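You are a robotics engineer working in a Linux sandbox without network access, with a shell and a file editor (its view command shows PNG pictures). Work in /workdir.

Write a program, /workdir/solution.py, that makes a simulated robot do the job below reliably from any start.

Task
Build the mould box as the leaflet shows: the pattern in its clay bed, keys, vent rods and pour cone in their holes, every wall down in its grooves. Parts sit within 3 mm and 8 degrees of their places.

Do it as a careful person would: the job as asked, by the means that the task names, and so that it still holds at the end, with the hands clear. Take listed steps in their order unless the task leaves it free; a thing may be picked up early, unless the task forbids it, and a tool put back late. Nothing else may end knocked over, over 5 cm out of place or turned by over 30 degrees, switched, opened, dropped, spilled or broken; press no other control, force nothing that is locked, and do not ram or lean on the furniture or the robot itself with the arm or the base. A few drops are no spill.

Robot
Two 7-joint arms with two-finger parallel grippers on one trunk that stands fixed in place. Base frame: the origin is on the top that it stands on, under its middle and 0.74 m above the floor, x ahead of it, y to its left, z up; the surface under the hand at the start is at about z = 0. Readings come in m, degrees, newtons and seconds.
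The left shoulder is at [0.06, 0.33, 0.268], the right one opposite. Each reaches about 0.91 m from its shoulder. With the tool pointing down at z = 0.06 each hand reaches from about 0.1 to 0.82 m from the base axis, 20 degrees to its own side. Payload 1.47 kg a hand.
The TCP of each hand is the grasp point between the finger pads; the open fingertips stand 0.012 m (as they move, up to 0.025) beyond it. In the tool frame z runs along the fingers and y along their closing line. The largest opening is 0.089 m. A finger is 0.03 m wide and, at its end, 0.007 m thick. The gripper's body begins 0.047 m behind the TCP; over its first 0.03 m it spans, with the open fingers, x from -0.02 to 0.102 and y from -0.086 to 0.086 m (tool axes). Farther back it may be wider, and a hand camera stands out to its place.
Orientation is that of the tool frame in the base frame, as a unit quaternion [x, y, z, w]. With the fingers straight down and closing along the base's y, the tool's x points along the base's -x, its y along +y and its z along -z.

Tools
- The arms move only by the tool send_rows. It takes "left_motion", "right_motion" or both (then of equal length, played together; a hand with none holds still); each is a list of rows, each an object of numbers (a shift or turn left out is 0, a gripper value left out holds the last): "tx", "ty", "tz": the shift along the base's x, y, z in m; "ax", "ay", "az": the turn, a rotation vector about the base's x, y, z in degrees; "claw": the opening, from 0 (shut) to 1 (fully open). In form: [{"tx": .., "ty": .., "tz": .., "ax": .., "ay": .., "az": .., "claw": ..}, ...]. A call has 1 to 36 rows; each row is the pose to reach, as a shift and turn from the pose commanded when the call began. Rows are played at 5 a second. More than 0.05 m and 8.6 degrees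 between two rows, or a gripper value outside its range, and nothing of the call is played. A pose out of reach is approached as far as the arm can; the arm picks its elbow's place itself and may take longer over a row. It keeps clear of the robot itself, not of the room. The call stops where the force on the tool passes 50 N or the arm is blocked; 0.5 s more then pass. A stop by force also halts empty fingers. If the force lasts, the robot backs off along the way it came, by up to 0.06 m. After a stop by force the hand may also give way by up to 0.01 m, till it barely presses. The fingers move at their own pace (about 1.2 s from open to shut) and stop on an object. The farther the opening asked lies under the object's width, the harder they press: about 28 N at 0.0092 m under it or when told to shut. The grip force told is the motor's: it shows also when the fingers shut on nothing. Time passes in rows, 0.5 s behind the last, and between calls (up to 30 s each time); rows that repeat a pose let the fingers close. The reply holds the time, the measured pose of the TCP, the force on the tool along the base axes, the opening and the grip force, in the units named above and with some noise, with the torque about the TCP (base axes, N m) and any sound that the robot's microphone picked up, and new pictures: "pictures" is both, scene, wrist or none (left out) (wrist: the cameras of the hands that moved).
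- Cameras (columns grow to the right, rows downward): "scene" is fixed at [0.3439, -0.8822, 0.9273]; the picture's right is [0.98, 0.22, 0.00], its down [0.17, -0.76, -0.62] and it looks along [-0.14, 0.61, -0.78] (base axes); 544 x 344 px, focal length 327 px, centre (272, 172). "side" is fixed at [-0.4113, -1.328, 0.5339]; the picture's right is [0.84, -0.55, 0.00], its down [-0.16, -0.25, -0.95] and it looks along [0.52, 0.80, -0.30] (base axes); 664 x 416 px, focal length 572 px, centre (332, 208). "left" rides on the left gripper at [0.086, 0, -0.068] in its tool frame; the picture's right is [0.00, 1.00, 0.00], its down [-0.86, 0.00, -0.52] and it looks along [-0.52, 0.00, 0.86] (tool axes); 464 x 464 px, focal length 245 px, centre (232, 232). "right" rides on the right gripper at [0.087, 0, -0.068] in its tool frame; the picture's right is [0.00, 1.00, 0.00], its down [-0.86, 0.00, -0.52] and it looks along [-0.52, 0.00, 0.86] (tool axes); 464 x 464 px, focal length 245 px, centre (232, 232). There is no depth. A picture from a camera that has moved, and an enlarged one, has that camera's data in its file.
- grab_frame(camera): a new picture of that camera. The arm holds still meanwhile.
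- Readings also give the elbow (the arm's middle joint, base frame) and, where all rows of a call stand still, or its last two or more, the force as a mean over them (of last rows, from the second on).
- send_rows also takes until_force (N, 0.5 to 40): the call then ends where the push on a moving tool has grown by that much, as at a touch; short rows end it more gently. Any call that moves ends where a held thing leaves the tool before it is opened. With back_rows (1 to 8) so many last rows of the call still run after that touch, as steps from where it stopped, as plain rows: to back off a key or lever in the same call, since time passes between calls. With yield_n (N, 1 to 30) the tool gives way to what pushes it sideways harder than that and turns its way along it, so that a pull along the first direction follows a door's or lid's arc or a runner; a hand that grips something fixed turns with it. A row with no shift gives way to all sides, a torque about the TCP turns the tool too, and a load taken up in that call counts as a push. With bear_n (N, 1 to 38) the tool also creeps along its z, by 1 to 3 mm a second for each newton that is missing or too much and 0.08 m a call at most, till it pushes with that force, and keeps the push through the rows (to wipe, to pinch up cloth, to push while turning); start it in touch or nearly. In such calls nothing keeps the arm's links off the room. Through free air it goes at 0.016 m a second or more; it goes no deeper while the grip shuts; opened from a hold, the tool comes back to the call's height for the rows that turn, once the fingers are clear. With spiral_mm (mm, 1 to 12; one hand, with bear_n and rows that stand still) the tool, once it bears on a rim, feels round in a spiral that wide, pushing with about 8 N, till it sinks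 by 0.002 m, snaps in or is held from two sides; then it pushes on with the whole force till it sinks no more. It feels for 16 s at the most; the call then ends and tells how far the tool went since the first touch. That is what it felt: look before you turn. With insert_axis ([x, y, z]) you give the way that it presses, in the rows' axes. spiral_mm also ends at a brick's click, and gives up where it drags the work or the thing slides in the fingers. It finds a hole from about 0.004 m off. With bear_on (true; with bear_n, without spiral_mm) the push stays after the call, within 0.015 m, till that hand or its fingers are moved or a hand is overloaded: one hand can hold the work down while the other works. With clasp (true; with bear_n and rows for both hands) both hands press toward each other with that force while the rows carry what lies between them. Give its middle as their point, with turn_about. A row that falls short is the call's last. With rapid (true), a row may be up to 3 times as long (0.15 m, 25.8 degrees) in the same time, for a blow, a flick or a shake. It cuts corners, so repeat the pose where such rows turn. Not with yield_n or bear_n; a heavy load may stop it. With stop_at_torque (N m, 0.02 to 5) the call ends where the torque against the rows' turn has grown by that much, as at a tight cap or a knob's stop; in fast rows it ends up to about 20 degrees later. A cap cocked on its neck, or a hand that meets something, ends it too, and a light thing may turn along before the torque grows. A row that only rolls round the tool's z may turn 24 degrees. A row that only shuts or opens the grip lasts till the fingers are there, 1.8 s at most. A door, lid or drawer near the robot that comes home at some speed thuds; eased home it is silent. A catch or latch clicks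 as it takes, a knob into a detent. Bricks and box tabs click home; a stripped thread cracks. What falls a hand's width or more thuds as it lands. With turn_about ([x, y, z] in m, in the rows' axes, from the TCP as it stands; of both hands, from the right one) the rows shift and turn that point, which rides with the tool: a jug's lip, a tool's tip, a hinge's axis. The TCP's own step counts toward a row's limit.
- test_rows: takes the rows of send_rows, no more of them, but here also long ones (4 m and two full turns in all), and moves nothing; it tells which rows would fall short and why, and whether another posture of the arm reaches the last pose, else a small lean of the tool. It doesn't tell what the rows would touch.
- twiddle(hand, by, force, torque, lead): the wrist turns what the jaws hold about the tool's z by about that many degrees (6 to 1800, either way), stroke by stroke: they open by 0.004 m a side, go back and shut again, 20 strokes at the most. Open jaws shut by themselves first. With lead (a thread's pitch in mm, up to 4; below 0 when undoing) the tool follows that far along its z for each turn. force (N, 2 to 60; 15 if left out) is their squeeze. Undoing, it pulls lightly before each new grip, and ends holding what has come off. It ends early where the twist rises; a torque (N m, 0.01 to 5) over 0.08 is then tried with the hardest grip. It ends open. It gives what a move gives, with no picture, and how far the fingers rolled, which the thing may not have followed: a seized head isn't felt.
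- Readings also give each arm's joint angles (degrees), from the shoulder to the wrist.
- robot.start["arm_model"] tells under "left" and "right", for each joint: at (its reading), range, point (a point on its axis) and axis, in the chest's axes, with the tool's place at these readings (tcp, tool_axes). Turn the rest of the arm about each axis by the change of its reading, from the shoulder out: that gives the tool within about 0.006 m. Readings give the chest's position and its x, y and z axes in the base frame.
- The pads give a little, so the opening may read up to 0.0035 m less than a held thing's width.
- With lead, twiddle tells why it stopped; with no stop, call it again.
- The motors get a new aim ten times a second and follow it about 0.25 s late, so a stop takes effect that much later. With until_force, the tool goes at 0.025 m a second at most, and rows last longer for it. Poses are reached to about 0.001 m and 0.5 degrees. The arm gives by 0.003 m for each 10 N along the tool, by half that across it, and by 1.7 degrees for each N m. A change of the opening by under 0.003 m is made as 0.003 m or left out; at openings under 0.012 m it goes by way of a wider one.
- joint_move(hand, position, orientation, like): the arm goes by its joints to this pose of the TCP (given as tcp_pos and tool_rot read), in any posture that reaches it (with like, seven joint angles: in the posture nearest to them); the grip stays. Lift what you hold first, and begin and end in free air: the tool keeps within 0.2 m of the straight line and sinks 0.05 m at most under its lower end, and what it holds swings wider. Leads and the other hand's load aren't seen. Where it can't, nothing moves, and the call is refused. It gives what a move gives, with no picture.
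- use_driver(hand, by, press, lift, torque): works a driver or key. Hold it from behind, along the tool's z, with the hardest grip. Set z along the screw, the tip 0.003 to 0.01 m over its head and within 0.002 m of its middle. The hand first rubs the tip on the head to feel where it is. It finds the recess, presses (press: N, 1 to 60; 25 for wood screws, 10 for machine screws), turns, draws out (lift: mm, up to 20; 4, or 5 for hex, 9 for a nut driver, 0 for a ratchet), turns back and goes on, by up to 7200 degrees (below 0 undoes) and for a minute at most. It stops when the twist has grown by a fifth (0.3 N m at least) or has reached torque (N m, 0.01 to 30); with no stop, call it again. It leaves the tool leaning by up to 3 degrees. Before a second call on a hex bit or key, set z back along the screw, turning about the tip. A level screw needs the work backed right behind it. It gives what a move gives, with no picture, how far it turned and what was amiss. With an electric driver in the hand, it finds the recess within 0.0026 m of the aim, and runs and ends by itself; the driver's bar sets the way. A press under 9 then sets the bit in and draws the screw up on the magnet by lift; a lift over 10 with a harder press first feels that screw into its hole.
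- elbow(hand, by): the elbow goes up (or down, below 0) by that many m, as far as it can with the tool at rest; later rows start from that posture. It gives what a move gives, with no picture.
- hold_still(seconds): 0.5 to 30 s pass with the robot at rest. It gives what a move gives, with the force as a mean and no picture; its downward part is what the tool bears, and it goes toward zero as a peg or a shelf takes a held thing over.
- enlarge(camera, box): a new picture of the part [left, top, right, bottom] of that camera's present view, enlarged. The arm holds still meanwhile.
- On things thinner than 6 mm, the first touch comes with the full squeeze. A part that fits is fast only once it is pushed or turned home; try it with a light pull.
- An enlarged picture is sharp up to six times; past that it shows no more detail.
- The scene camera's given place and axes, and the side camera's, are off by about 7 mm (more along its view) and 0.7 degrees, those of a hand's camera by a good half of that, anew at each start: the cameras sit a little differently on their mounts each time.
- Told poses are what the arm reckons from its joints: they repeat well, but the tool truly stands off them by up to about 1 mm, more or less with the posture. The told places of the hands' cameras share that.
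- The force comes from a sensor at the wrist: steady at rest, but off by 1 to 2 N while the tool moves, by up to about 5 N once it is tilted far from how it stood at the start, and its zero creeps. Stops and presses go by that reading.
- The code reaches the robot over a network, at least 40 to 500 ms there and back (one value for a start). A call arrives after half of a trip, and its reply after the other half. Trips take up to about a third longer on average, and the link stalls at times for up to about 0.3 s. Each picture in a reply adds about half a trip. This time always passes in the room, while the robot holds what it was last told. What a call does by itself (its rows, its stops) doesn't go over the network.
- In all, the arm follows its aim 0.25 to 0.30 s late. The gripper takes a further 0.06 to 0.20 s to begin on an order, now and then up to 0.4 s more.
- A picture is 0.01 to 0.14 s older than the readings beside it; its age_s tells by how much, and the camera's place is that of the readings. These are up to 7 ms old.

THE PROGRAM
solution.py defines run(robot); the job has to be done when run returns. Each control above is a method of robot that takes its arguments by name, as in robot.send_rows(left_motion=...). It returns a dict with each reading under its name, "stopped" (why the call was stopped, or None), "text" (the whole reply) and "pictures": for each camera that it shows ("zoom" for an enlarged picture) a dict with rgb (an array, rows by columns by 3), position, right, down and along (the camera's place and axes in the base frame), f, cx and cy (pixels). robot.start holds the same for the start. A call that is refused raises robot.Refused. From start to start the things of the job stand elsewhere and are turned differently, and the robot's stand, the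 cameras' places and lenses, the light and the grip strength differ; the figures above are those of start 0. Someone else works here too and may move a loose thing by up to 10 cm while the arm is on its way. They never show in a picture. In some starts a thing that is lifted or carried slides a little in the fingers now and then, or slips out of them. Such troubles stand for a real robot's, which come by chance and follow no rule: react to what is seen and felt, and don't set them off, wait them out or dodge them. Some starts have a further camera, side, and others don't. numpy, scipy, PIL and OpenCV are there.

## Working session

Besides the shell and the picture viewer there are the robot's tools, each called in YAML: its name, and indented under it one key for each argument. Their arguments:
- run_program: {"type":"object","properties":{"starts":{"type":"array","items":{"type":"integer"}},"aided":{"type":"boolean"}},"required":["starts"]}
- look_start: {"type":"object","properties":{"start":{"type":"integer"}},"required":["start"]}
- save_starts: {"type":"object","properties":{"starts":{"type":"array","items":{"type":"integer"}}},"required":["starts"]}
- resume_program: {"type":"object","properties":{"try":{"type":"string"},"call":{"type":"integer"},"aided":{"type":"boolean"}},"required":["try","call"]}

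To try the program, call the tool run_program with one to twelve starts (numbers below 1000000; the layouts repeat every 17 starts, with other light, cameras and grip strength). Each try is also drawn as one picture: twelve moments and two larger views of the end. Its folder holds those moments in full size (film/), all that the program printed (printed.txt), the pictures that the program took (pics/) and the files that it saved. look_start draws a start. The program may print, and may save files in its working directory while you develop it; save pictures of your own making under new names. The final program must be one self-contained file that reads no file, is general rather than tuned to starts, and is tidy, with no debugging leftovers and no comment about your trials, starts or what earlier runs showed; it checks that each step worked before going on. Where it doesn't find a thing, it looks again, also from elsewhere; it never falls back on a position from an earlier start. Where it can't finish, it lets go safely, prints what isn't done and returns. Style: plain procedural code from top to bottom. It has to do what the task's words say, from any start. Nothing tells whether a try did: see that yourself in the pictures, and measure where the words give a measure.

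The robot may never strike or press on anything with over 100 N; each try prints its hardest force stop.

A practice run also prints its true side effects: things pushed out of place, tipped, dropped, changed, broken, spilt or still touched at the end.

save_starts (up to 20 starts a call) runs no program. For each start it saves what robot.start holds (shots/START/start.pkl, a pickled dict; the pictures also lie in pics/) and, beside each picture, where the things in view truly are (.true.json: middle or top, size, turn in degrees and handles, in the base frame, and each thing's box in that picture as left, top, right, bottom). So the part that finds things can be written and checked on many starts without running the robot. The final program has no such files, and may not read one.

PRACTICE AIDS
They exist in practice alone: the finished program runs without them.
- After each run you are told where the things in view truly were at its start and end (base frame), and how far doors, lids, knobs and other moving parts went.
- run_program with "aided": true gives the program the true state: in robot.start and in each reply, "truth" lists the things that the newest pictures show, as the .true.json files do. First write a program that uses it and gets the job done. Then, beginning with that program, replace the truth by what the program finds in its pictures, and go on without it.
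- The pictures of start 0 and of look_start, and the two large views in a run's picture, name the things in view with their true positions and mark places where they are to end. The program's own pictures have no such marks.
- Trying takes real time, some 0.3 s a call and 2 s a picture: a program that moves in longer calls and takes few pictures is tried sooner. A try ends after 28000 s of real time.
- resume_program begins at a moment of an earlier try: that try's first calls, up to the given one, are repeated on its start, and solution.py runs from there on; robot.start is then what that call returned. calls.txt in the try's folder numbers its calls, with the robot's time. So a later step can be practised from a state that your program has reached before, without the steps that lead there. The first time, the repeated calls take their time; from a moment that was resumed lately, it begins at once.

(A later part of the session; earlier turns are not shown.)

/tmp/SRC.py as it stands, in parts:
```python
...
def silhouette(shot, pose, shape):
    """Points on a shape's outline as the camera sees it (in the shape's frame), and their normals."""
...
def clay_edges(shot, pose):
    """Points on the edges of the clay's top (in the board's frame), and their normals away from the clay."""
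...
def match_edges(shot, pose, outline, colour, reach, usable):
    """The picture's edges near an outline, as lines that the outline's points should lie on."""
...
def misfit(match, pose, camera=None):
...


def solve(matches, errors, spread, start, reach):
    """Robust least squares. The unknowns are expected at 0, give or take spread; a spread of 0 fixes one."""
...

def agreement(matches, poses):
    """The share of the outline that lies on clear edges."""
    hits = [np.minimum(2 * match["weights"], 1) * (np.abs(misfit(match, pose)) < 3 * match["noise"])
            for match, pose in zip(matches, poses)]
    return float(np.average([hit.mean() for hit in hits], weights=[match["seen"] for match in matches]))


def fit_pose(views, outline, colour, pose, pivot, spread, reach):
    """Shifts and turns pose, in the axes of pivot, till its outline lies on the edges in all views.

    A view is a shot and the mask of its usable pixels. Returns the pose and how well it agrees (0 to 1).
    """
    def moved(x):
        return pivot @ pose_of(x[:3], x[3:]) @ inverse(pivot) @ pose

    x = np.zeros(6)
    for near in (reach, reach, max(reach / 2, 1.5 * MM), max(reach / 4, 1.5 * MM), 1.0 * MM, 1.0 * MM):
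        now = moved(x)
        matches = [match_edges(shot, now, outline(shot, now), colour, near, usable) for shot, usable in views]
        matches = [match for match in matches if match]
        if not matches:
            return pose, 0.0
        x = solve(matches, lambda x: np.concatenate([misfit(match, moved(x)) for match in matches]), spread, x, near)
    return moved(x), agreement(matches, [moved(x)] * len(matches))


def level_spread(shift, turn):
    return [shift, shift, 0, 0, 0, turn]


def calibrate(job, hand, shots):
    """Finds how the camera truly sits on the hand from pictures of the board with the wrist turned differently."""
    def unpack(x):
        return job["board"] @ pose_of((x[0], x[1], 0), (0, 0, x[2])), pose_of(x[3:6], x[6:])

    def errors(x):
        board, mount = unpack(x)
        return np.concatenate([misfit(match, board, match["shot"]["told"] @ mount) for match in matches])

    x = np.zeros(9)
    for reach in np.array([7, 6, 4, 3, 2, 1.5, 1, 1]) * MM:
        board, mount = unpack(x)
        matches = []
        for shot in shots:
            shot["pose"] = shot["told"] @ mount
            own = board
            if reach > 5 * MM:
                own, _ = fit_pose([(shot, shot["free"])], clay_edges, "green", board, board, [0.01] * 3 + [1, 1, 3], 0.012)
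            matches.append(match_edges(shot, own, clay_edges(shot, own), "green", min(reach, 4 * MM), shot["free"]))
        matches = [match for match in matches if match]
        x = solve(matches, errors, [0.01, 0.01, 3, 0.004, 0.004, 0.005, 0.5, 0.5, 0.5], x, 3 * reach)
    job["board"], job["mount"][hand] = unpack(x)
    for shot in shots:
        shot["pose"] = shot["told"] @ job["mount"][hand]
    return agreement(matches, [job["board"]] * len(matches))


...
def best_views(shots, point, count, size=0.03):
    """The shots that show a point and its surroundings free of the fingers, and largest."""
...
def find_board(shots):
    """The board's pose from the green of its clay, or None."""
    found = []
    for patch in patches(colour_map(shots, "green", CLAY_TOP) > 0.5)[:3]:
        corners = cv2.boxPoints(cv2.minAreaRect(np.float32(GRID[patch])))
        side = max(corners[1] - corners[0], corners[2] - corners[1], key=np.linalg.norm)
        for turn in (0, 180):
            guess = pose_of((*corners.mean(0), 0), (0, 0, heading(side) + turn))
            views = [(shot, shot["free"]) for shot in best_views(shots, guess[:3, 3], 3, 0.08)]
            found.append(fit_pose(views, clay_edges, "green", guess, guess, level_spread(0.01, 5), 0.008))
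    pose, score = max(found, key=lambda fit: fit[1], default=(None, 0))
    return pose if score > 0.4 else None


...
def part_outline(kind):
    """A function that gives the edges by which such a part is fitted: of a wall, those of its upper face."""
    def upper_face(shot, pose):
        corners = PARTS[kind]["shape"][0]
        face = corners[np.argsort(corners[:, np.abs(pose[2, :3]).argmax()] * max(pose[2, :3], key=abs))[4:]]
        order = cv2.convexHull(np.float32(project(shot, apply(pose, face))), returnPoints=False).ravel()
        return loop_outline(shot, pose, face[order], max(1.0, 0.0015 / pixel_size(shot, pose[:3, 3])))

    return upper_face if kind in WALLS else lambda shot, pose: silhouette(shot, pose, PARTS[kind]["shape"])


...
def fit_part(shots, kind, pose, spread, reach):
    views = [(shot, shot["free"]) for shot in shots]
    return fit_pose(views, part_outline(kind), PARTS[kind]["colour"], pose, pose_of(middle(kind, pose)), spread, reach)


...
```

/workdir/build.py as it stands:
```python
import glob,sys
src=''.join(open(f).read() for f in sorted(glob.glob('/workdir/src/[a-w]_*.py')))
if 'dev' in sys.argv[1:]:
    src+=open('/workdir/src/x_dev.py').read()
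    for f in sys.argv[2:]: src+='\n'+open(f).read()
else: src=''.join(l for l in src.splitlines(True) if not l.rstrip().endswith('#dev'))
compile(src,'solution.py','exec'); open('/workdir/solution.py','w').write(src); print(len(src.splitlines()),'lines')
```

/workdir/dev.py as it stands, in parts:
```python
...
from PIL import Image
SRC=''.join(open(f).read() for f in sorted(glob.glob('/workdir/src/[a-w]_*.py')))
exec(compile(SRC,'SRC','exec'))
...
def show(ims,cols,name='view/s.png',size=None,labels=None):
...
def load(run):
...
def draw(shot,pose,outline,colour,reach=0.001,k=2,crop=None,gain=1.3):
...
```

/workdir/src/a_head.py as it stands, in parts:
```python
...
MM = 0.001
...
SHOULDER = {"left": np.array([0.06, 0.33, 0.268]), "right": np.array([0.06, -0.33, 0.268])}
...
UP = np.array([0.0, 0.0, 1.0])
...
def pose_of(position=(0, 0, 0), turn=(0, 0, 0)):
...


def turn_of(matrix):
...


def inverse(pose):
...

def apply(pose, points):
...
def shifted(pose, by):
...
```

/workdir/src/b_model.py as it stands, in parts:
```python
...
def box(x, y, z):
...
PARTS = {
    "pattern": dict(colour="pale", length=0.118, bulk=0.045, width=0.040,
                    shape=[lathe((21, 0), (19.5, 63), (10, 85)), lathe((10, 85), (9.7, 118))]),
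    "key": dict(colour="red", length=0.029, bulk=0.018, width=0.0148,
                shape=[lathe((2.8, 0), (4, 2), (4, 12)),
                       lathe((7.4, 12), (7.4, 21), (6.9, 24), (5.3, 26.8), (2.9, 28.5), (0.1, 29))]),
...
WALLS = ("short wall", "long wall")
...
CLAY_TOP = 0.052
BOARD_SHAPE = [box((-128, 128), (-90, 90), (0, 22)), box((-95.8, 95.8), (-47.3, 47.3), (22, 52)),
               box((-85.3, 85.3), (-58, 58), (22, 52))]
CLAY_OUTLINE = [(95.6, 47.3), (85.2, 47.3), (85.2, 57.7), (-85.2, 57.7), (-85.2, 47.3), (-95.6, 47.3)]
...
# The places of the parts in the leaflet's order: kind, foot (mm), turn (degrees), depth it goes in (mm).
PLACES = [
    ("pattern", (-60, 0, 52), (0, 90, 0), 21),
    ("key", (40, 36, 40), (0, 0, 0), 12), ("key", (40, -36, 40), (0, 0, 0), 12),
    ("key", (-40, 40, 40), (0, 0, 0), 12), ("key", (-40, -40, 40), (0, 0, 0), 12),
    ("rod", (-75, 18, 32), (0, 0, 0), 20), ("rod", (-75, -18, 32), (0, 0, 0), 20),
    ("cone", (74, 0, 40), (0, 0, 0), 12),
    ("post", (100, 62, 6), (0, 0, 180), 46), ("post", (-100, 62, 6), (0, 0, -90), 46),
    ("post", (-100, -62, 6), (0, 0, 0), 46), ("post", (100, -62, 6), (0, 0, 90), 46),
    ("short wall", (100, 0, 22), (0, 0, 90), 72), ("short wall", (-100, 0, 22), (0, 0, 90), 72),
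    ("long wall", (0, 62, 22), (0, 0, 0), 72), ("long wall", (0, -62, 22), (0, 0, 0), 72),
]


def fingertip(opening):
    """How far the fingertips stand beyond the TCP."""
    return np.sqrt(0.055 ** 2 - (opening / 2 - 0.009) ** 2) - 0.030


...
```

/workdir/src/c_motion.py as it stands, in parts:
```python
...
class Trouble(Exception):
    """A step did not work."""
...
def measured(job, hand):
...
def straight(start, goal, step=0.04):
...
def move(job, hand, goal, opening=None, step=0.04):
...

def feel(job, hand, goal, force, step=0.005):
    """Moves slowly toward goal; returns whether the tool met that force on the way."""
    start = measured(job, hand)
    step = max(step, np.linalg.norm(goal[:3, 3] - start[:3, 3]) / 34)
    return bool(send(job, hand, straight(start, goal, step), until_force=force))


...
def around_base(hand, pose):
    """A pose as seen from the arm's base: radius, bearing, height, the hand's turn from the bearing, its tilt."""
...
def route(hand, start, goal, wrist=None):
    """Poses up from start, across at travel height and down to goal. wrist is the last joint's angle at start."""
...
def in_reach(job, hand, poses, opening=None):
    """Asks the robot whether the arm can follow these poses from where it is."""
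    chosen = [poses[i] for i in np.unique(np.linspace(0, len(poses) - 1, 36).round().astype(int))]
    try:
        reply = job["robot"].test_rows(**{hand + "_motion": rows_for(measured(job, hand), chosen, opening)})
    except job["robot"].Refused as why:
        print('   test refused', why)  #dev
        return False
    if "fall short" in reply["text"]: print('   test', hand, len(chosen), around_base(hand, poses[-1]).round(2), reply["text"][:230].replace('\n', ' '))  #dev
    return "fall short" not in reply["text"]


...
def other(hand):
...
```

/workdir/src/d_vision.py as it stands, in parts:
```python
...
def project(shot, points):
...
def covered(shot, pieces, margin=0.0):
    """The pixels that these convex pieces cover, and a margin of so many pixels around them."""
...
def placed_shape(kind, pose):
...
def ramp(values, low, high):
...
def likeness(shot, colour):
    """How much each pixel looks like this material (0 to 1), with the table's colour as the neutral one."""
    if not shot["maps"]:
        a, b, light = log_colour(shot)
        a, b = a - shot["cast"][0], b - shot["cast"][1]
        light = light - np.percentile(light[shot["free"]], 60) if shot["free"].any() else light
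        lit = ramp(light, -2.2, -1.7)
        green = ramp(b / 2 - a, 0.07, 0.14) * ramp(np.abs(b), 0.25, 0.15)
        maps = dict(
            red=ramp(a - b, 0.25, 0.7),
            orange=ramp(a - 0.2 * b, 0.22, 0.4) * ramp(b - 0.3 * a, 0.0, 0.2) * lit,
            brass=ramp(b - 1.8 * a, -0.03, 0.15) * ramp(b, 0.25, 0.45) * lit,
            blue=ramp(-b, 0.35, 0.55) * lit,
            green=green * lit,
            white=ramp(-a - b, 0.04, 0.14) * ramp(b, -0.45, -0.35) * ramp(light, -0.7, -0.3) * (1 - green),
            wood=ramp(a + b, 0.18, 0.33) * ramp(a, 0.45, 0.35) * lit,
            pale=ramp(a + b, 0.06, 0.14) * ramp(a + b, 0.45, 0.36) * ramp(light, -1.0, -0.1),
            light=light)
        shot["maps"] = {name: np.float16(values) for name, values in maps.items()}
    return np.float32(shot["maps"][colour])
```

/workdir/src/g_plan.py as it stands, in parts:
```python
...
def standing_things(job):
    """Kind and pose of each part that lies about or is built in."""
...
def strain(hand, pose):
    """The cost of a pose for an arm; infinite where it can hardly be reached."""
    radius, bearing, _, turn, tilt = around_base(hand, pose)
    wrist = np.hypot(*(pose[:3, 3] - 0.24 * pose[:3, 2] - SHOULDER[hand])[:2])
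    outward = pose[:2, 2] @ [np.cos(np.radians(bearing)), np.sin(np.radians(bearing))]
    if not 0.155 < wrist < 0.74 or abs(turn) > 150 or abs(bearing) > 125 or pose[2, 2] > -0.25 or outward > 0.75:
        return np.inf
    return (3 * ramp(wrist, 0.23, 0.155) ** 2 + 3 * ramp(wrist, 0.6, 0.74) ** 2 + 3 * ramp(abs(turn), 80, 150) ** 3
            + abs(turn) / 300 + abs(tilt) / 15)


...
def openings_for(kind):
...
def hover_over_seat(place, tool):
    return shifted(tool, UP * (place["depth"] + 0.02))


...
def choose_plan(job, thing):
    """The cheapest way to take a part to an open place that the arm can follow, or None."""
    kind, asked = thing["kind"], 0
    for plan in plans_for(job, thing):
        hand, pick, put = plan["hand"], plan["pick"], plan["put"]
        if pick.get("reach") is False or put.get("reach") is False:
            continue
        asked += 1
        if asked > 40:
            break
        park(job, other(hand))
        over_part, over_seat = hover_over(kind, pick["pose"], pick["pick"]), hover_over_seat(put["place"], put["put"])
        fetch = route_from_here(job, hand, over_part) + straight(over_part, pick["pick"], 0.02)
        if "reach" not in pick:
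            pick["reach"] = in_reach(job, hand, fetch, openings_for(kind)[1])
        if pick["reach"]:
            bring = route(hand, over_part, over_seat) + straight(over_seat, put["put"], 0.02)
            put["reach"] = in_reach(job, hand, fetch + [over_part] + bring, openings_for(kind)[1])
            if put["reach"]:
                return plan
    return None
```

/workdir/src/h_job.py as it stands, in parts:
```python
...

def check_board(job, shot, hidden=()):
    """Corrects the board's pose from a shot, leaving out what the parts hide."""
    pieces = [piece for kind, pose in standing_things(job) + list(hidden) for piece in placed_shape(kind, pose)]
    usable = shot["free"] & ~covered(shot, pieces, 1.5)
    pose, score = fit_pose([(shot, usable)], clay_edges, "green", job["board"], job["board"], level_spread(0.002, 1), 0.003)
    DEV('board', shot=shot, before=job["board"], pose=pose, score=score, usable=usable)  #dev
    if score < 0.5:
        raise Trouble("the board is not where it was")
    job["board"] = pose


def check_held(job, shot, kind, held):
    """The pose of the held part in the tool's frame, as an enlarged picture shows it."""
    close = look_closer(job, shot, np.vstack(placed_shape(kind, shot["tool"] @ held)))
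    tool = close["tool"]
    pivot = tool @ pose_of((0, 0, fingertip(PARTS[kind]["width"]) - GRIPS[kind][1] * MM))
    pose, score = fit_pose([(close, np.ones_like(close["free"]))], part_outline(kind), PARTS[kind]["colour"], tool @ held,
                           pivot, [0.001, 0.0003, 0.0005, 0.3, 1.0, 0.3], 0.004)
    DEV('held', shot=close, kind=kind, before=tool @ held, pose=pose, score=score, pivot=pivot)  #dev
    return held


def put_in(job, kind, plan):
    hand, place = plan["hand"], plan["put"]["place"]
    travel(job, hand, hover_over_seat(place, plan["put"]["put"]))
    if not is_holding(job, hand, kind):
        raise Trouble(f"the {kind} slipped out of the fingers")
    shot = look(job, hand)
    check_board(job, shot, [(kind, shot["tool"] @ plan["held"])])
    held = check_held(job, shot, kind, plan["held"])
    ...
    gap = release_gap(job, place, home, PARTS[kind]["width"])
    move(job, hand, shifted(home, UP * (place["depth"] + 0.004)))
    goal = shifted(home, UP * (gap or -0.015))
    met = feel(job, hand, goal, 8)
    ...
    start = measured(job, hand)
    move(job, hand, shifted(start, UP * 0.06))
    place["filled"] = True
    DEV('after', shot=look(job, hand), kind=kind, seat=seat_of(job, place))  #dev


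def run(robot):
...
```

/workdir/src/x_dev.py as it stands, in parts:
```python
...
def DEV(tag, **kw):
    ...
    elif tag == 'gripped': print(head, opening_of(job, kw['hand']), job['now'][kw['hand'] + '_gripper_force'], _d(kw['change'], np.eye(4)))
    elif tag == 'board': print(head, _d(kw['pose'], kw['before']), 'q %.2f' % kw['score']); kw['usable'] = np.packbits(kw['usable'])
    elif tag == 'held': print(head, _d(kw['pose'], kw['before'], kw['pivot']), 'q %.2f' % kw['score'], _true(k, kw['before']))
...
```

```bash
cd /workdir; head -110 runs/010_start9/printed.txt | cut -c1-170
```

```text
calibrated left 1.0 [2.8 0.3 4.5] [ 0.01 -0.08 -0.13]
calibrated right 1.0 [-2.9 -0.7  6.1] [ 0.01 -0.21 -0.12]
[43 t90] stations {}
[43 t90] survey 16 cpu 25
[45 t90] plan pattern right cost 2.8 [0.4, 8.31, 0.05, 98.86, -0.05] -> [0.4, 43.91, 0.07, 49.39, -0.0]
[47 t116] check [0.4, 0.6, 0.0] [0.4, -1.0, -0.1] q 0.89 0.91 true-est [-0.7, -0.6, -0.0] tilt 90
[50 t122] gripped 0.04 20.6 [0.7, 0.4, -0.6] [0.3, -0.1, 0.1]
[53 t128] board [-0.0, -0.0, 0.0] [0.0, 0.0, 0.0] q 0.96
[54 t128] held [0.1, 0.1, 0.4] [0.0, 0.1, 0.2] q 0.67 true-est [-0.2, -0.7, -0.7] tilt 90
[56 t132] put False short -0.1 [0.1, 0.2, 4.0] [0.4, 0.2, -0.1] [0.1, 0.4, -0.6]
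[59 t135] after true-est [-0.3, 0.2, -1.0] tilt 90
[61 t135] plan key right cost 0.6 [0.22, 40.51, 0.04, 4.49, 0.0] -> [0.4, 35.06, 0.08, -31.72, -0.0]
[63 t140] check [0.0, -0.1, 0.0] [0.0, 0.0, 0.0] q 1.00 0.85 true-est [-0.7, -1.0, 0.5] tilt 0
[66 t146] gripped 0.0148 20.4 [0.4, -0.1, 0.3] [-0.2, -0.2, 0.0]
[69 t151] board [-0.0, -0.2, 0.0] [0.0, 0.0, -0.0] q 0.87
[70 t151] held [-0.2, 0.1, 0.1] [-0.0, -0.5, 0.0] q 0.89 true-est [-0.9, -0.2, -0.1] tilt 0
[72 t155] put True short -0.2 [0.8, 0.1, -0.2] [0.2, 0.1, -0.2] [-0.1, 0.5, 0.4]
[75 t158] after true-est [0.4, 0.2, 0.5] tilt 0
[77 t158] plan key right cost 0.8 [0.51, 63.7, 0.04, 71.3, -0.0] -> [0.34, 41.35, 0.08, -38.04, -0.0]
[79 t166] check [-1.2, 0.9, 0.0] [0.0, 0.0, 0.0] q 1.00 0.90 true-est [0.2, -0.2, 0.5] tilt 0
[82 t173] gripped 0.0148 20.8 [0.3, -0.3, -0.2] [-0.0, 0.3, -0.3]
[85 t180] board [-0.1, 0.0, 0.0] [0.0, 0.0, -0.1] q 1.00
[86 t180] held [-0.2, 0.1, 0.1] [0.0, -0.5, 0.0] q 0.82 true-est [-0.7, 0.3, -0.1] tilt 1
[88 t184] put True short -0.0 [0.6, 0.7, -0.0] [-0.1, 0.1, -0.2] [0.1, 0.1, 0.1]
[91 t187] after true-est [-0.5, 0.3, 0.5] tilt 0
   test left 36 [ 5.300e-01 -7.772e+01  4.000e-02  2.720e+00  0.000e+00] left hand would fall short: row 30, 31, 32, 33, 34, 35, 36 (row 30: the arm would meet the other 
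[95 t194] plan key left cost 2.0 [0.53, -77.72, 0.04, -12.28, 0.0] -> [0.48, -46.55, 0.08, 49.8, -0.0]
[98 t203] check [0.2, -0.9, 0.0] [0.0, 0.0, 0.0] q 0.99 0.89 true-est [-0.2, 0.8, 0.5] tilt 0
[101 t209] gripped 0.0148 21.2 [-0.0, 0.1, -0.3] [-0.0, 0.0, -0.2]
[104 t216] board [-0.2, 0.3, 0.0] [0.0, 0.0, -0.2] q 0.93
[105 t216] held [-0.6, 0.2, -0.0] [-0.0, -0.5, -0.0] q 0.86 true-est [-1.1, -0.9, -0.4] tilt 0
[107 t220] put True short 0.1 [0.4, -0.8, 0.1] [-0.2, -0.2, 0.2] [-0.1, 0.1, 0.1]
[110 t223] after true-est [-0.7, -1.0, 0.5] tilt 0
   test left 20 [ 5.400e-01 -8.297e+01  4.000e-02 -7.030e+00  0.000e+00] left hand would fall short: row 13, 14, 15, 16, 17, 18, 19, 20 (row 13: the arm would meet the ot
   test left 18 [ 5.400e-01 -8.297e+01  4.000e-02  7.970e+00  0.000e+00] left hand would fall short: row 11, 12, 13, 14, 15, 16, 17, 18 (row 11: the arm would meet the ot
   test left 22 [ 5.400e-01 -8.297e+01  4.000e-02 -2.203e+01 -0.000e+00] left hand would fall short: row 15, 16, 17, 18, 19, 20, 21, 22 (row 15: the arm would meet the ot
   test left 16 [ 5.400e-01 -8.297e+01  4.000e-02  2.297e+01 -0.000e+00] left hand would fall short: row 9, 10, 11, 12, 13, 14, 15, 16 (row 9: the arm would meet the othe
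   test left 24 [ 5.400e-01 -8.297e+01  4.000e-02 -3.703e+01  0.000e+00] left hand would fall short: row 17, 18, 19, 20, 21, 22, 23, 24 (row 17: the arm would meet the ot
   test left 16 [ 5.400e-01 -8.297e+01  4.000e-02  3.797e+01  0.000e+00] left hand would fall short: row 10, 11, 12, 13, 14, 15, 16 (row 10: the arm would meet the other 
   test left 26 [ 5.400e-01 -8.297e+01  4.000e-02 -5.203e+01  0.000e+00] left hand would fall short: row 18, 19, 20, 21, 22, 23, 24, 25, 26 (row 18: the arm would meet th
   test left 16 [ 5.400e-01 -8.297e+01  4.000e-02  5.297e+01 -0.000e+00] left hand would fall short: row 10, 11, 12, 13, 14, 15, 16 (row 10: the arm would meet the other 
   test left 28 [ 5.400e-01 -8.297e+01  4.000e-02 -6.703e+01  0.000e+00] left hand would fall short: row 19, 20, 21, 22, 23, 24, 25, 26, 27, 28 (row 19: the arm would mee
   test left 16 [ 5.400e-01 -8.297e+01  4.000e-02  6.797e+01  0.000e+00] left hand would fall short: row 10, 11, 12, 13, 14, 15, 16 (row 10: the arm would meet the other 
   test left 29 [ 5.400e-01 -8.297e+01  4.000e-02 -8.203e+01  0.000e+00] left hand would fall short: row 19, 20, 21, 22, 23, 24, 25, 26, 27, 28, 29 (row 19: the arm would
   test left 16 [ 5.400e-01 -8.297e+01  4.000e-02  8.297e+01  0.000e+00] left hand would fall short: row 10, 11, 12, 13, 14, 15, 16 (row 10: the arm would meet the other 
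   test left 31 [ 5.400e-01 -8.297e+01  4.000e-02 -9.703e+01  0.000e+00] left hand would fall short: row 20, 21, 22, 23, 24, 25, 26, 27, 28, 29, 30, 31 (row 20: the arm w
   test left 16 [ 5.400e-01 -8.297e+01  4.000e-02  9.797e+01  0.000e+00] left hand would fall short: row 10, 11, 12, 13, 14, 15, 16 (row 10: the arm would meet the other 
   test left 33 [ 5.4000e-01 -8.2970e+01  4.0000e-02 -1.1203e+02  0.0000e+00] left hand would fall short: row 22, 23, 24, 25, 26, 27, 28, 29, 30, 31, 32, 33 (row 22: the 
   test left 16 [ 5.4000e-01 -8.2970e+01  4.0000e-02  1.1297e+02  0.0000e+00] left hand would fall short: row 10, 11, 12, 13, 14, 15, 16 (row 10: the arm would meet the o
   test left 35 [ 5.4000e-01 -8.2970e+01  4.0000e-02 -1.2703e+02  0.0000e+00] left hand would fall short: row 23, 24, 25, 26, 27, 28, 29, 30, 31, 32, 33, 34, 35 (row 23: 
   test left 16 [ 5.4000e-01 -8.2970e+01  4.0000e-02  1.2797e+02  0.0000e+00] left hand would fall short: row 10, 11, 12, 13, 14, 15, 16 (row 10: the arm would meet the o
   test left 20 [ 5.400e-01 -8.296e+01  4.000e-02 -7.040e+00 -2.000e+01] left hand would fall short: row 13, 14, 15, 16, 17, 18, 19, 20 (row 13: the arm would meet the ot
   test left 19 [ 5.400e-01 -8.299e+01  4.000e-02  7.990e+00 -2.000e+01] left hand would fall short: row 12, 13, 14, 15, 16, 17, 18, 19 (row 12: the arm would meet the ot
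   test left 22 [ 5.400e-01 -8.292e+01  4.000e-02 -2.208e+01 -2.000e+01] left hand would fall short: row 14, 15, 16, 17, 18, 19, 20, 21, 22 (row 14: the arm would meet th
   test left 17 [ 5.400e-01 -8.303e+01  4.000e-02  2.303e+01 -2.000e+01] left hand would fall short: row 10, 11, 12, 13, 14, 15, 16, 17 (row 10: the arm would meet the ot
   test left 24 [ 5.400e-01 -8.289e+01  4.000e-02 -3.711e+01 -2.000e+01] left hand would fall short: row 16, 17, 18, 19, 20, 21, 22, 23, 24 (row 16: the arm would meet th
   test left 16 [ 5.400e-01 -8.306e+01  4.000e-02  3.806e+01 -2.000e+01] left hand would fall short: row 10, 11, 12, 13, 14, 15, 16 (row 10: the arm would meet the other 
   test left 26 [ 5.400e-01 -8.287e+01  4.000e-02 -5.213e+01 -2.000e+01] left hand would fall short: row 17, 18, 19, 20, 21, 22, 23, 24, 25, 26 (row 17: the arm would mee
   test left 16 [ 5.400e-01 -8.308e+01  4.000e-02  5.308e+01 -2.000e+01] left hand would fall short: row 10, 11, 12, 13, 14, 15, 16 (row 10: the arm would meet the other 
   test left 28 [ 5.400e-01 -8.285e+01  4.000e-02 -6.715e+01 -2.000e+01] left hand would fall short: row 18, 19, 20, 21, 22, 23, 24, 25, 26, 27, 28 (row 18: the arm would
   test left 16 [ 5.40e-01 -8.31e+01  4.00e-02  6.81e+01 -2.00e+01] left hand would fall short: row 10, 11, 12, 13, 14, 15, 16 (row 10: the arm would meet the other arm; 
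   test left 30 [ 5.400e-01 -8.284e+01  4.000e-02 -8.216e+01 -2.000e+01] left hand would fall short: row 19, 20, 21, 22, 23, 24, 25, 26, 27, 28, 29, 30 (row 19: the arm w
   test left 16 [ 5.400e-01 -8.311e+01  4.000e-02  8.311e+01 -2.000e+01] left hand would fall short: row 11, 12, 13, 14, 15, 16 (row 11: the arm would meet the other arm;
   test left 31 [ 5.400e-01 -8.284e+01  4.000e-02 -9.716e+01 -2.000e+01] left hand would fall short: row 19, 20, 21, 22, 23, 24, 25, 26, 27, 28, 29, 30, 31 (row 19: the a
   test left 16 [ 5.400e-01 -8.311e+01  4.000e-02  9.811e+01 -2.000e+01] left hand would fall short: row 11, 12, 13, 14, 15, 16 (row 11: the arm would meet the other arm;
[145 t241] plan key right cost 4.1 [0.14, 61.21, 0.04, -1.21, -20.0] -> [0.4, 51.06, 0.08, -47.96, -20.0]
[147 t248] check [-0.2, 0.2, 0.0] [0.0, 0.0, 0.0] q 0.97 0.87 true-est [-0.2, -0.1, 0.5] tilt 0
[150 t254] gripped 0.0148 20.7 [0.1, -0.6, -0.1] [0.0, -0.0, -0.1]
[153 t260] board [0.9, -0.6, 0.0] [0.0, 0.0, 0.2] q 0.75
[154 t260] held [-0.1, 0.1, 0.3] [0.1, -0.6, -0.0] q 0.92 true-est [-0.7, -0.1, -0.4] tilt 1
[156 t264] put False short -0.0 [0.3, 0.2, 0.2] [0.1, 0.2, -0.2] [-0.5, 0.3, 0.5]
[159 t267] after true-est [0.3, -0.0, 0.5] tilt 0
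[161 t267] plan rod right cost 1.6 [0.27, 8.09, 0.07, 6.91, 0.0] -> [0.44, 51.74, 0.09, -33.49, 0.0]
[163 t272] check [0.2, 0.6, 0.0] [0.0, 0.0, 0.0] q 0.76 0.62 true-est [-0.1, -0.7, 0.0] tilt 0
[166 t278] gripped 0.006 20.0 [-0.5, -0.3, -0.2] [0.0, -0.2, -0.4]
[169 t285] board [-0.4, 0.3, 0.0] [0.0, 0.0, 0.1] q 0.92
[170 t285] held [0.1, 0.1, 0.1] [-0.0, -0.3, 0.0] q 0.68 true-est [0.2, -0.2, -0.5] tilt 0
[172 t289] put True short 5.5 [-0.1, -0.4, 5.5] [-0.1, -0.5, -0.0] [0.8, 1.4, -1.1]
[175 t292] after true-est [-0.1, -0.5, 6.0] tilt 0
[177 t292] plan rod right cost 1.7 [0.27, -1.5, 0.07, 1.5, 0.0] -> [0.46, 48.47, 0.09, -60.14, 0.0]
[179 t298] check [0.4, 0.6, 0.0] [0.0, 0.0, 0.0] q 0.75 0.59 true-est [-0.3, -0.6, 0.0] tilt 0
[182 t303] gripped 0.006 20.6 [0.1, -0.7, -0.8] [0.2, -0.2, 0.1]
[185 t309] board [-0.1, -0.1, 0.0] [0.0, 0.0, -0.0] q 0.96
[186 t309] held [-0.2, 0.1, 0.0] [0.0, -0.2, 0.0] q 0.65 true-est [-1.2, -0.0, -0.3] tilt 0
[188 t314] put True short 6.0 [0.7, -0.5, 6.0] [-0.1, 0.1, 0.1] [0.3, 0.7, -0.2]
[191 t316] after true-est [-1.0, -0.5, 6.0] tilt 0
[193 t316] plan cone right cost 0.0 [0.33, 13.26, 0.07, 1.74, 0.0] -> [0.36, 33.42, 0.11, -0.11, 0.0]
[195 t321] check [-0.0, 0.2, 0.0] [0.0, 0.0, 0.0] q 0.93 0.90 true-est [-0.5, -0.4, 0.0] tilt 0
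[198 t327] gripped 0.0289 20.8 [0.0, -1.1, 0.0] [0.2, 0.0, 0.2]
[201 t332] board [0.0, 0.1, 0.0] [0.0, 0.0, -0.0] q 0.96
[202 t332] held [-0.1, -0.2, -0.2] [0.2, -0.1, -0.0] q 0.69 true-est [-0.5, -0.7, -0.5] tilt 1
[204 t337] put True short 0.0 [1.1, 0.2, 0.0] [0.2, -0.1, 0.1] [1.3, 0.9, -0.4]
[207 t340] after true-est [-0.6, -0.8, 0.0] tilt 0
[209 t340] plan post right cost 0.1 [0.54, 56.5, 0.09, -1.03, 0.0] -> [0.29, 35.15, 0.1, -31.87, 0.0]
[211 t344] check [-0.8, -0.1, 0.0] [0.0, 0.0, -1.5] q 0.90 0.88 true-est [1.0, 0.2, 0.0] tilt 0
   notches [0.07 2.53 2.34 0.09]
[213 t344] plan post right cost 0.1 [0.54, 56.57, 0.09, -2.64, 0.0] -> [0.4, 25.72, 0.1, -22.44, -0.0]
[215 t347] check [0.2, -0.0, 0.0] [0.0, 0.0, 0.3] q 0.87 0.87 true-est [0.9, 0.2, 0.0] tilt 0
   notches [2.42 2.42 0.05 0.06]
[218 t353] gripped 0.026 20.9 [-0.5, -0.7, -0.3] [0.3, 0.0, -0.0]
[221 t358] board [0.0, -0.3, 0.0] [0.0, 0.0, 0.0] q 0.70
[222 t358] held [-0.0, 0.0, 0.2] [0.3, 0.2, -0.0] q 0.70 true-est [0.7, 0.0, 0.5] tilt 1
[224 t363] put True short 4.2 [0.0, 0.7, 4.2] [-0.3, 0.2, 0.3] [0.1, 0.0, 0.2]
[227 t366] after true-est [-1.1, -0.1, 4.0] tilt 0
[230 t372] plan post left cost 3.3 [0.57, -15.61, 0.09, -54.6, 20.0] -> [0.54, -64.25, 0.1, -22.45, 20.0]
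[232 t378] check [-0.5, 0.0, 0.0] [0.0, 0.0, -0.8] q 0.67 0.73 true-est [0.4, 0.4, 0.0] tilt 0
   notches [2.34 0.84 0.03 0.04]
[235 t384] gripped 0.026 21.0 [0.4, -0.4, -0.3] [0.0, 0.0, 0.1]
[238 t390] board [0.7, 0.1, 0.0] [0.0, 0.0, -0.3] q 0.97
[239 t390] held [-0.8, 0.3, 0.7] [-0.1, -0.5, -0.0] q 0.89 true-est [-0.8, 0.4, 0.3] tilt 1
```

View /workdir/runs/010_start9/film.png

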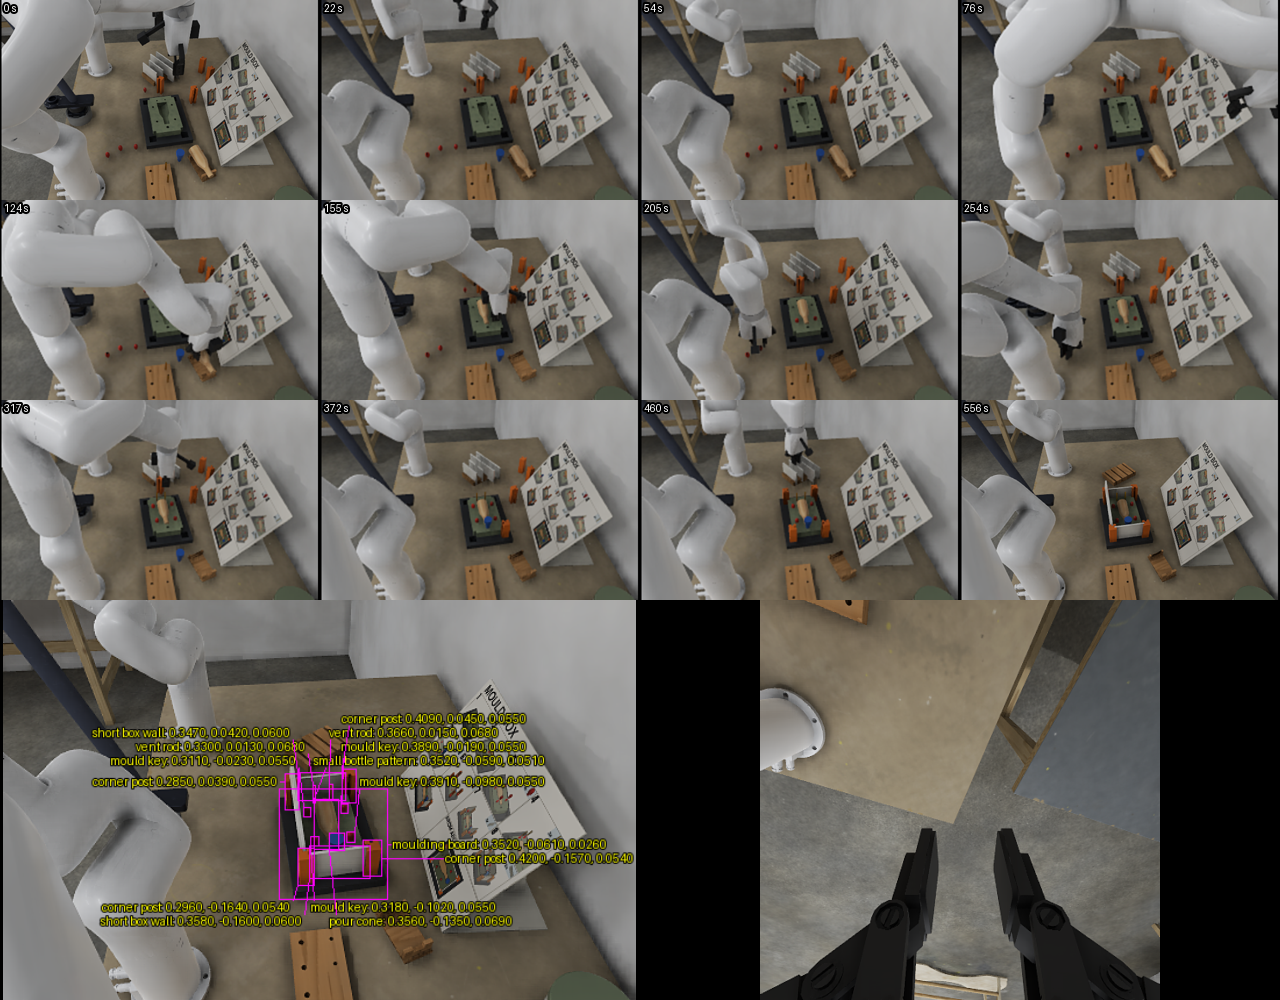

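```bash
cd /workdir; cat >> dev.py <<'EOF'
def unpack(d):
    s=dict(d,maps={}); s['rgb']=cv2.imdecode(d['jpg'],1).astype(np.float32); n=s['rgb'].shape[0]
    s['free']=np.unpackbits(d['freep'])[:n*s['rgb'].shape[1]].reshape(n,-1)>0; return s
def log_of(run):
    if not run.startswith('runs'): run=sorted(glob.glob(f'runs/{run}*'))[-1]
    return pickle.load(open(run+'/log.pkl','rb'))
EOF
cat > v1.py <<'EOF'
from dev import *
L=log_of(sys.argv[1]); tags=sys.argv[2].split(','); sel=eval('slice('+sys.argv[3]+')') if ',' in sys.argv[3] else eval(sys.argv[3]); cols=int(sys.argv[4]); size=int(sys.argv[5])
E=[l for l in L if l['tag'] in tags]; E=E[sel] if isinstance(sel,slice) else [l for l in E if sel[0]<=l['n']<=sel[1]]
ims=[];lab=[]
for l in E:
    s=unpack(l['shot']); crop=None
    if l['tag']=='board':
        u=np.unpackbits(l['usable'])[:464*464].reshape(464,464); im=draw(s,l['pose'],clay_edges(s,l['pose']),'green'); im=im*cv2.resize(0.6+0.4*u,im.shape[:2])[...,None]
    elif 'pose' in l: im=draw(s,l['pose'],part_outline(l['kind'])(s,l['pose']),PARTS[l['kind']]['colour'],crop=1.5 if l['tag']=='check' else None,k=3 if l['tag']=='check' else 2)
    else: im=s['rgb']*1.3
    ims.append(im); lab.append(f"{l['n']} {l['tag']}")
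show(ims,cols,size=size,labels=lab)
EOF
python3 v1.py 010 board,held "range(288,326,37)" 3 520 2>/dev/null || python3 v1.py 010 board,held "-7,None" 4 450
```

```text
(no output)
```

View /workdir/view/s.png

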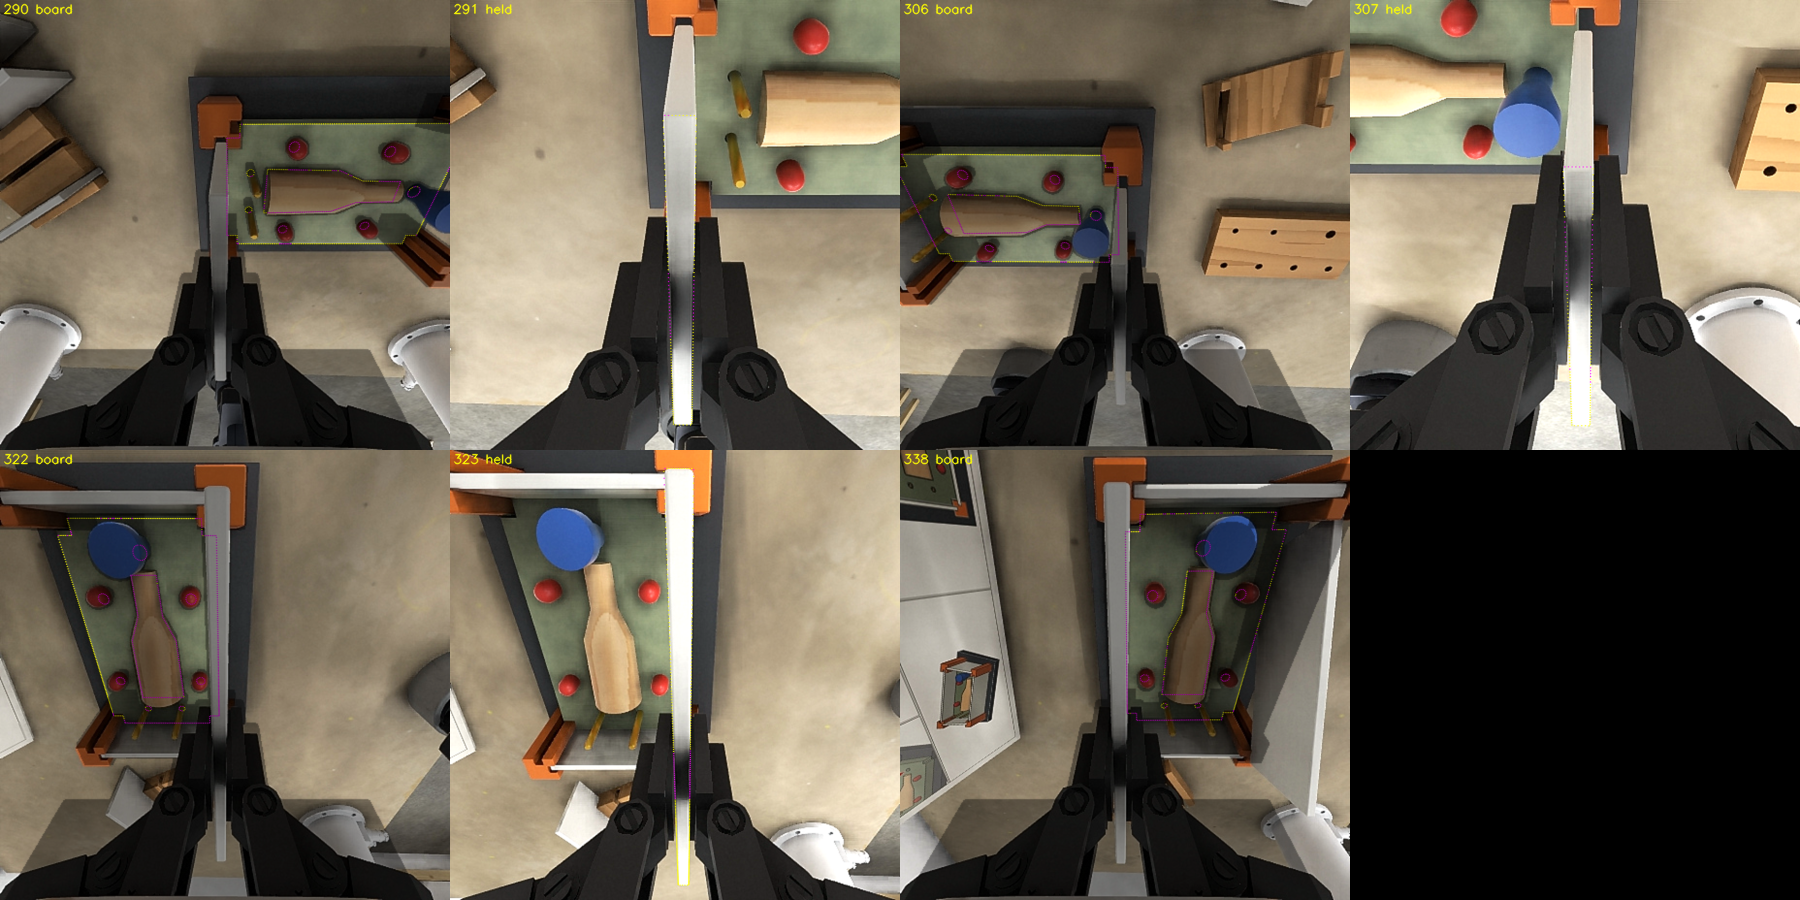

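```bash
cd /workdir; cat > ed.py <<'EOF'
def sub(f,*pairs):
    p='/workdir/src/'+f+'.py' if '.' not in f else '/workdir/'+f; s=open(p).read()
    for a,b in zip(pairs[::2],pairs[1::2]):
        assert a in s,('missing',f,a[:70]); s=s.replace(a,b)
    open(p,'w').write(s)
def between(f,start,end,new):
    p='/workdir/src/'+f+'.py'; s=open(p).read(); a=s.index(start); b=len(s) if end is None else s.index(end,a+1)
    open(p,'w').write(s[:a]+new+s[b:])
EOF
python3 - <<'EOF'
from ed import *
between('b_model','PLACES = [','def fingertip','''PLACES = [
    ("pattern", (-60, 0, 51.6), (0, 90, 0), 21.4),
    ("key", (40, 36, 40), (0, 0, 0), 12), ("key", (40, -36, 40), (0, 0, 0), 12),
    ("key", (-40, 40, 40), (0, 0, 0), 12), ("key", (-40, -40, 40), (0, 0, 0), 12),
    ("rod", (-75, 18, 38), (0, 0, 0), 14), ("rod", (-75, -18, 38), (0, 0, 0), 14),
    ("cone", (74, 0, 40), (0, 0, 0), 12),
    ("post", (100, 62, 10.4), (0, 0, 180), 13.6), ("post", (-100, 62, 10.4), (0, 0, -90), 13.6),
    ("post", (-100, -62, 10.4), (0, 0, 0), 13.6), ("post", (100, -62, 10.4), (0, 0, 90), 13.6),
    ("short wall", (100, 0, 24), (0, 0, 90), 74.4), ("short wall", (-100, 0, 24), (0, 0, 90), 74.4),
    ("long wall", (0, 62, 24), (0, 0, 0), 74.4), ("long wall", (0, -62, 24), (0, 0, 0), 74.4),
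]


''')
sub('b_model','(0, 22)), box((-95.8, 95.8), (-47.3, 47.3), (22, 52))','(0, 24)), box((-95.6, 95.6), (-47.3, 47.3), (24, 52))','box((-85.3, 85.3), (-58, 58), (22, 52))','box((-85.2, 85.2), (-57.7, 57.7), (24, 52))')
sub('d_vision','            light=light)','            dark=ramp(-a - b, 0.1, 0.2) * ramp(light, 0.0, -0.4),\n            light=light)')
between('e_fit','def fit_pose','def level_spread','''def fit_pose(features, pose, pivot, spread, reach):
    """Shifts and turns pose, in the axes of pivot, till the outlines that go with it lie on the pictures' edges.

    A feature is a shot, the mask of its usable pixels, a function that gives an outline, and a material.
    Returns the pose and how well it agrees (0 to 1).
    """
    def moved(x):
        return pivot @ pose_of(x[:3], x[3:]) @ inverse(pivot) @ pose

    x = np.zeros(6)
    for near in (reach, reach, max(reach / 2, 1.5 * MM), max(reach / 4, 1.5 * MM), 1.0 * MM, 1.0 * MM):
        matches = [match_edges(shot, moved(x), outline(shot, moved(x)), colour, near, usable)
                   for shot, usable, outline, colour in features]
        matches = [match for match in matches if match]
        if not matches:
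            return pose, 0.0
        x = solve(matches, lambda x: np.concatenate([misfit(match, moved(x)) for match in matches]), spread, x, near)
    return moved(x), agreement(matches, moved(x))


def outline_of(shape):
    return lambda shot, pose: silhouette(shot, pose, shape)


''')
between('e_fit','def agreement','def fit_pose','''def agreement(matches, pose):
    """The share of the outlines that lies on clear edges."""
    hits = [np.minimum(2 * match["weights"], 1) * (np.abs(misfit(match, pose)) < 3 * match["noise"]) for match in matches]
    return float(np.average([hit.mean() for hit in hits], weights=[match["seen"] for match in matches]))


''')
sub('e_fit','fit_pose([(shot, shot["free"])], clay_edges, "green", board, board, [0.01] * 3 + [1, 1, 3], 0.012)','fit_pose([(shot, shot["free"], clay_edges, "green")], board, board, [0.01] * 3 + [1, 1, 3], 0.012)',
 'agreement(matches, [job["board"]] * len(matches))','agreement(matches, job["board"])')
sub('f_find','''views = [(shot, shot["free"]) for shot in best_views(shots, guess[:3, 3], 3, 0.08)]''','''features = [(shot, shot["free"], clay_edges, "green") for shot in best_views(shots, guess[:3, 3], 3, 0.08)]''','fit_pose(views, clay_edges, "green", guess','fit_pose(features, guess',
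'''    views = [(shot, shot["free"]) for shot in shots]
    return fit_pose(views, part_outline(kind), PARTS[kind]["colour"], pose,''','''    features = [(shot, shot["free"], part_outline(kind), PARTS[kind]["colour"]) for shot in shots]
    return fit_pose(features, pose,''','lambda shot, pose: silhouette(shot, pose, PARTS[kind]["shape"])','outline_of(PARTS[kind]["shape"])')
between('h_job','def check_board','def check_held','''def board_features(job, shot, hidden):
    """What shows where the board is: its clay, its plate and its posts, as far as other parts leave them free."""
    parts = standing_things(job) + list(hidden)
    pieces = [piece for kind, pose in parts for piece in placed_shape(kind, pose)]
    usable = shot["free"] & ~covered(shot, pieces, 1.0)
    clay = [apply(job["board"], piece) for piece in BOARD_SHAPE[1:]]
    features = [(shot, usable, clay_edges, "green"),
                (shot, usable & ~covered(shot, clay, 1.0), outline_of(BOARD_SHAPE[:1]), "dark")]
    walls = [piece for kind, pose in parts if kind in WALLS for piece in placed_shape(kind, pose)]
    for place in job["places"]:
        if place["kind"] == "post" and place["filled"]:
            upper = apply(place["pose"], box((-12.9, 12.9), (-12.9, 12.9), (14, 88)))
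            features.append((shot, shot["free"] & ~covered(shot, walls, 1.0), outline_of([upper]), "orange"))
    return features


def check_board(job, shot, hidden=()):
    """Corrects the board's pose from a shot."""
    features = board_features(job, shot, hidden)
    pose, score = fit_pose(features, job["board"], job["board"], level_spread(0.001, 0.5), 0.002)
    DEV('board', shot=shot, before=job["board"], pose=pose, score=score, hidden=hidden, things=[dict(t) for t in job["things"]], places=[dict(p) for p in job["places"]])  #dev
    if score < 0.4:
        raise Trouble("the board is not where it was")
    job["board"] = pose


''')
sub('h_job','''fit_pose([(close, np.ones_like(close["free"]))], part_outline(kind), PARTS[kind]["colour"], tool @ held,
''','''fit_pose([(close, np.ones_like(close["free"]), part_outline(kind), PARTS[kind]["colour"])], tool @ held,
''','''    move(job, hand, shifted(home, UP * (place["depth"] + 0.004)))
''','''    settle(job, hand, shifted(home, UP * (place["depth"] + 0.003)))
''','''    move(job, hand, shifted(start, UP * 0.06))
''','''    move(job, hand, shifted(start, UP * 0.06))
    DEV('offset', hand=hand)  #dev
'''.replace("    DEV('offset', hand=hand)  #dev\n",""))
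sub('c_motion','def feel(','''def settle(job, hand, goal):
    """Comes down on goal in shorter and shorter steps, each of which makes up for what the last one missed."""
    for height in (0.006, 0.003, 0.001, 0.0):
        move(job, hand, shifted(goal, UP * height))
        miss = measured(job, hand) @ inverse(shifted(goal, UP * height))
        print('     settle', (measured(job, hand)[:3, 3] - goal[:3, 3] - UP * height).round(4) * 1000, turn_of(miss).round(2))  #dev
        if np.linalg.norm((measured(job, hand) - goal)[:2, 3]) < 0.00025 and np.linalg.norm(turn_of(miss)) < 0.2:
            break


def feel(''','''print('   test', hand, len(chosen), around_base(hand, poses[-1]).round(2), reply["text"][:230].replace('\\n', ' '))''','''print('   test', hand, len(chosen), around_base(hand, poses[-1]).round(2).tolist(), reply["text"][reply["text"].find('('):][:90].replace('\\n', ' '))''')
sub('g_plan','''    if not 0.155 < wrist < 0.74 or abs(turn) > 150 or abs(bearing) > 125 or pose[2, 2] > -0.25 or outward > 0.75:
        return np.inf
    return (3 * ramp(wrist, 0.23, 0.155) ** 2 + 3 * ramp(wrist, 0.6, 0.74) ** 2 + 3 * ramp(abs(turn), 80, 150) ** 3
            + abs(turn) / 300 + abs(tilt) / 15)''','''    if (not 0.155 < wrist < 0.74 or apart < 0.17 or abs(turn) > 150 or abs(bearing) > 125
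            or pose[2, 2] > -0.25 or outward > 0.75):
        return np.inf
    return (3 * ramp(wrist, 0.23, 0.155) ** 2 + 3 * ramp(wrist, 0.6, 0.74) ** 2 + 3 * ramp(apart, 0.25, 0.17) ** 2
            + 3 * ramp(abs(turn), 80, 150) ** 3 + abs(turn) / 300 + abs(tilt) / 15)''',
'''    wrist = np.hypot(*(pose[:3, 3] - 0.24 * pose[:3, 2] - SHOULDER[hand])[:2])
''','''    wrist, apart = (np.hypot(*(pose[:3, 3] - 0.24 * pose[:3, 2] - SHOULDER[arm])[:2]) for arm in (hand, other(hand)))
''','''    return shifted(tool, UP * (place["depth"] + 0.02))''','''    return shifted(tool, UP * max(place["depth"] + 0.02, 0.05 * (place["kind"] == "post")))''',
'''        if pick.get("reach") is False or put.get("reach") is False:
            continue
''','''        if any(arm == hand and np.linalg.norm((pose - failed)[:3, 3]) < 0.03
               and np.linalg.norm(turn_of(pose @ inverse(failed))) < 17
               for arm, failed in refused for pose in (pick["pick"], put["put"])):
            continue
''','''    kind, asked = thing["kind"], 0
''','''    kind, refused = thing["kind"], []
''','''        asked += 1
        if asked > 40:
''','''        if len(refused) > 40:
''','''        if pick["reach"]:
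            bring = route(hand, over_part, over_seat) + straight(over_seat, put["put"], 0.02)
            put["reach"] = in_reach(job, hand, fetch + [over_part] + bring, openings_for(kind)[1])
            if put["reach"]:
                return plan
''','''        bring = route(hand, over_part, over_seat) + straight(over_seat, put["put"], 0.02)
        if pick["reach"] and in_reach(job, hand, fetch + [over_part] + bring, openings_for(kind)[1]):
            return plan
        refused.append((hand, put["put"] if pick["reach"] else pick["pick"]))
''')
sub('x_dev',"; kw['usable'] = np.packbits(kw['usable'])","")
sub('v1.py',"""        u=np.unpackbits(l['usable'])[:464*464].reshape(464,464); im=draw(s,l['pose'],clay_edges(s,l['pose']),'green'); im=im*cv2.resize(0.6+0.4*u,im.shape[:2])[...,None]""",
"""        job=dict(board=l['pose'],things=l['things'],places=l['places']); im=draw_features(board_features(job,s,l['hidden']),l['pose'])""")
open('dev.py','a').write('''
def draw_features(F,pose,k=2,gain=1.3):
    s=F[0][0]; im=cv2.resize(np.clip(s['rgb']*gain,0,255).astype(np.uint8),None,fx=k,fy=k,interpolation=cv2.INTER_CUBIC)
    for shot,usable,outline,colour in F:
        m=match_edges(shot,pose,outline(shot,pose),colour,.001,usable)
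        if m:
            for p,ww,e in zip(project(shot,apply(pose,m['points'])),m['weights'],misfit(m,pose)):
                cv2.circle(im,tuple(np.int32(((p+.5)*k-.5)*16)),12,(255,0,255) if ww<.25 else (255,255,0) if abs(e)<.0005 else (0,255,255),-1,cv2.LINE_AA,4)
    return im
''')
EOF
python3 build.py dev
```

```text
1274 lines
```

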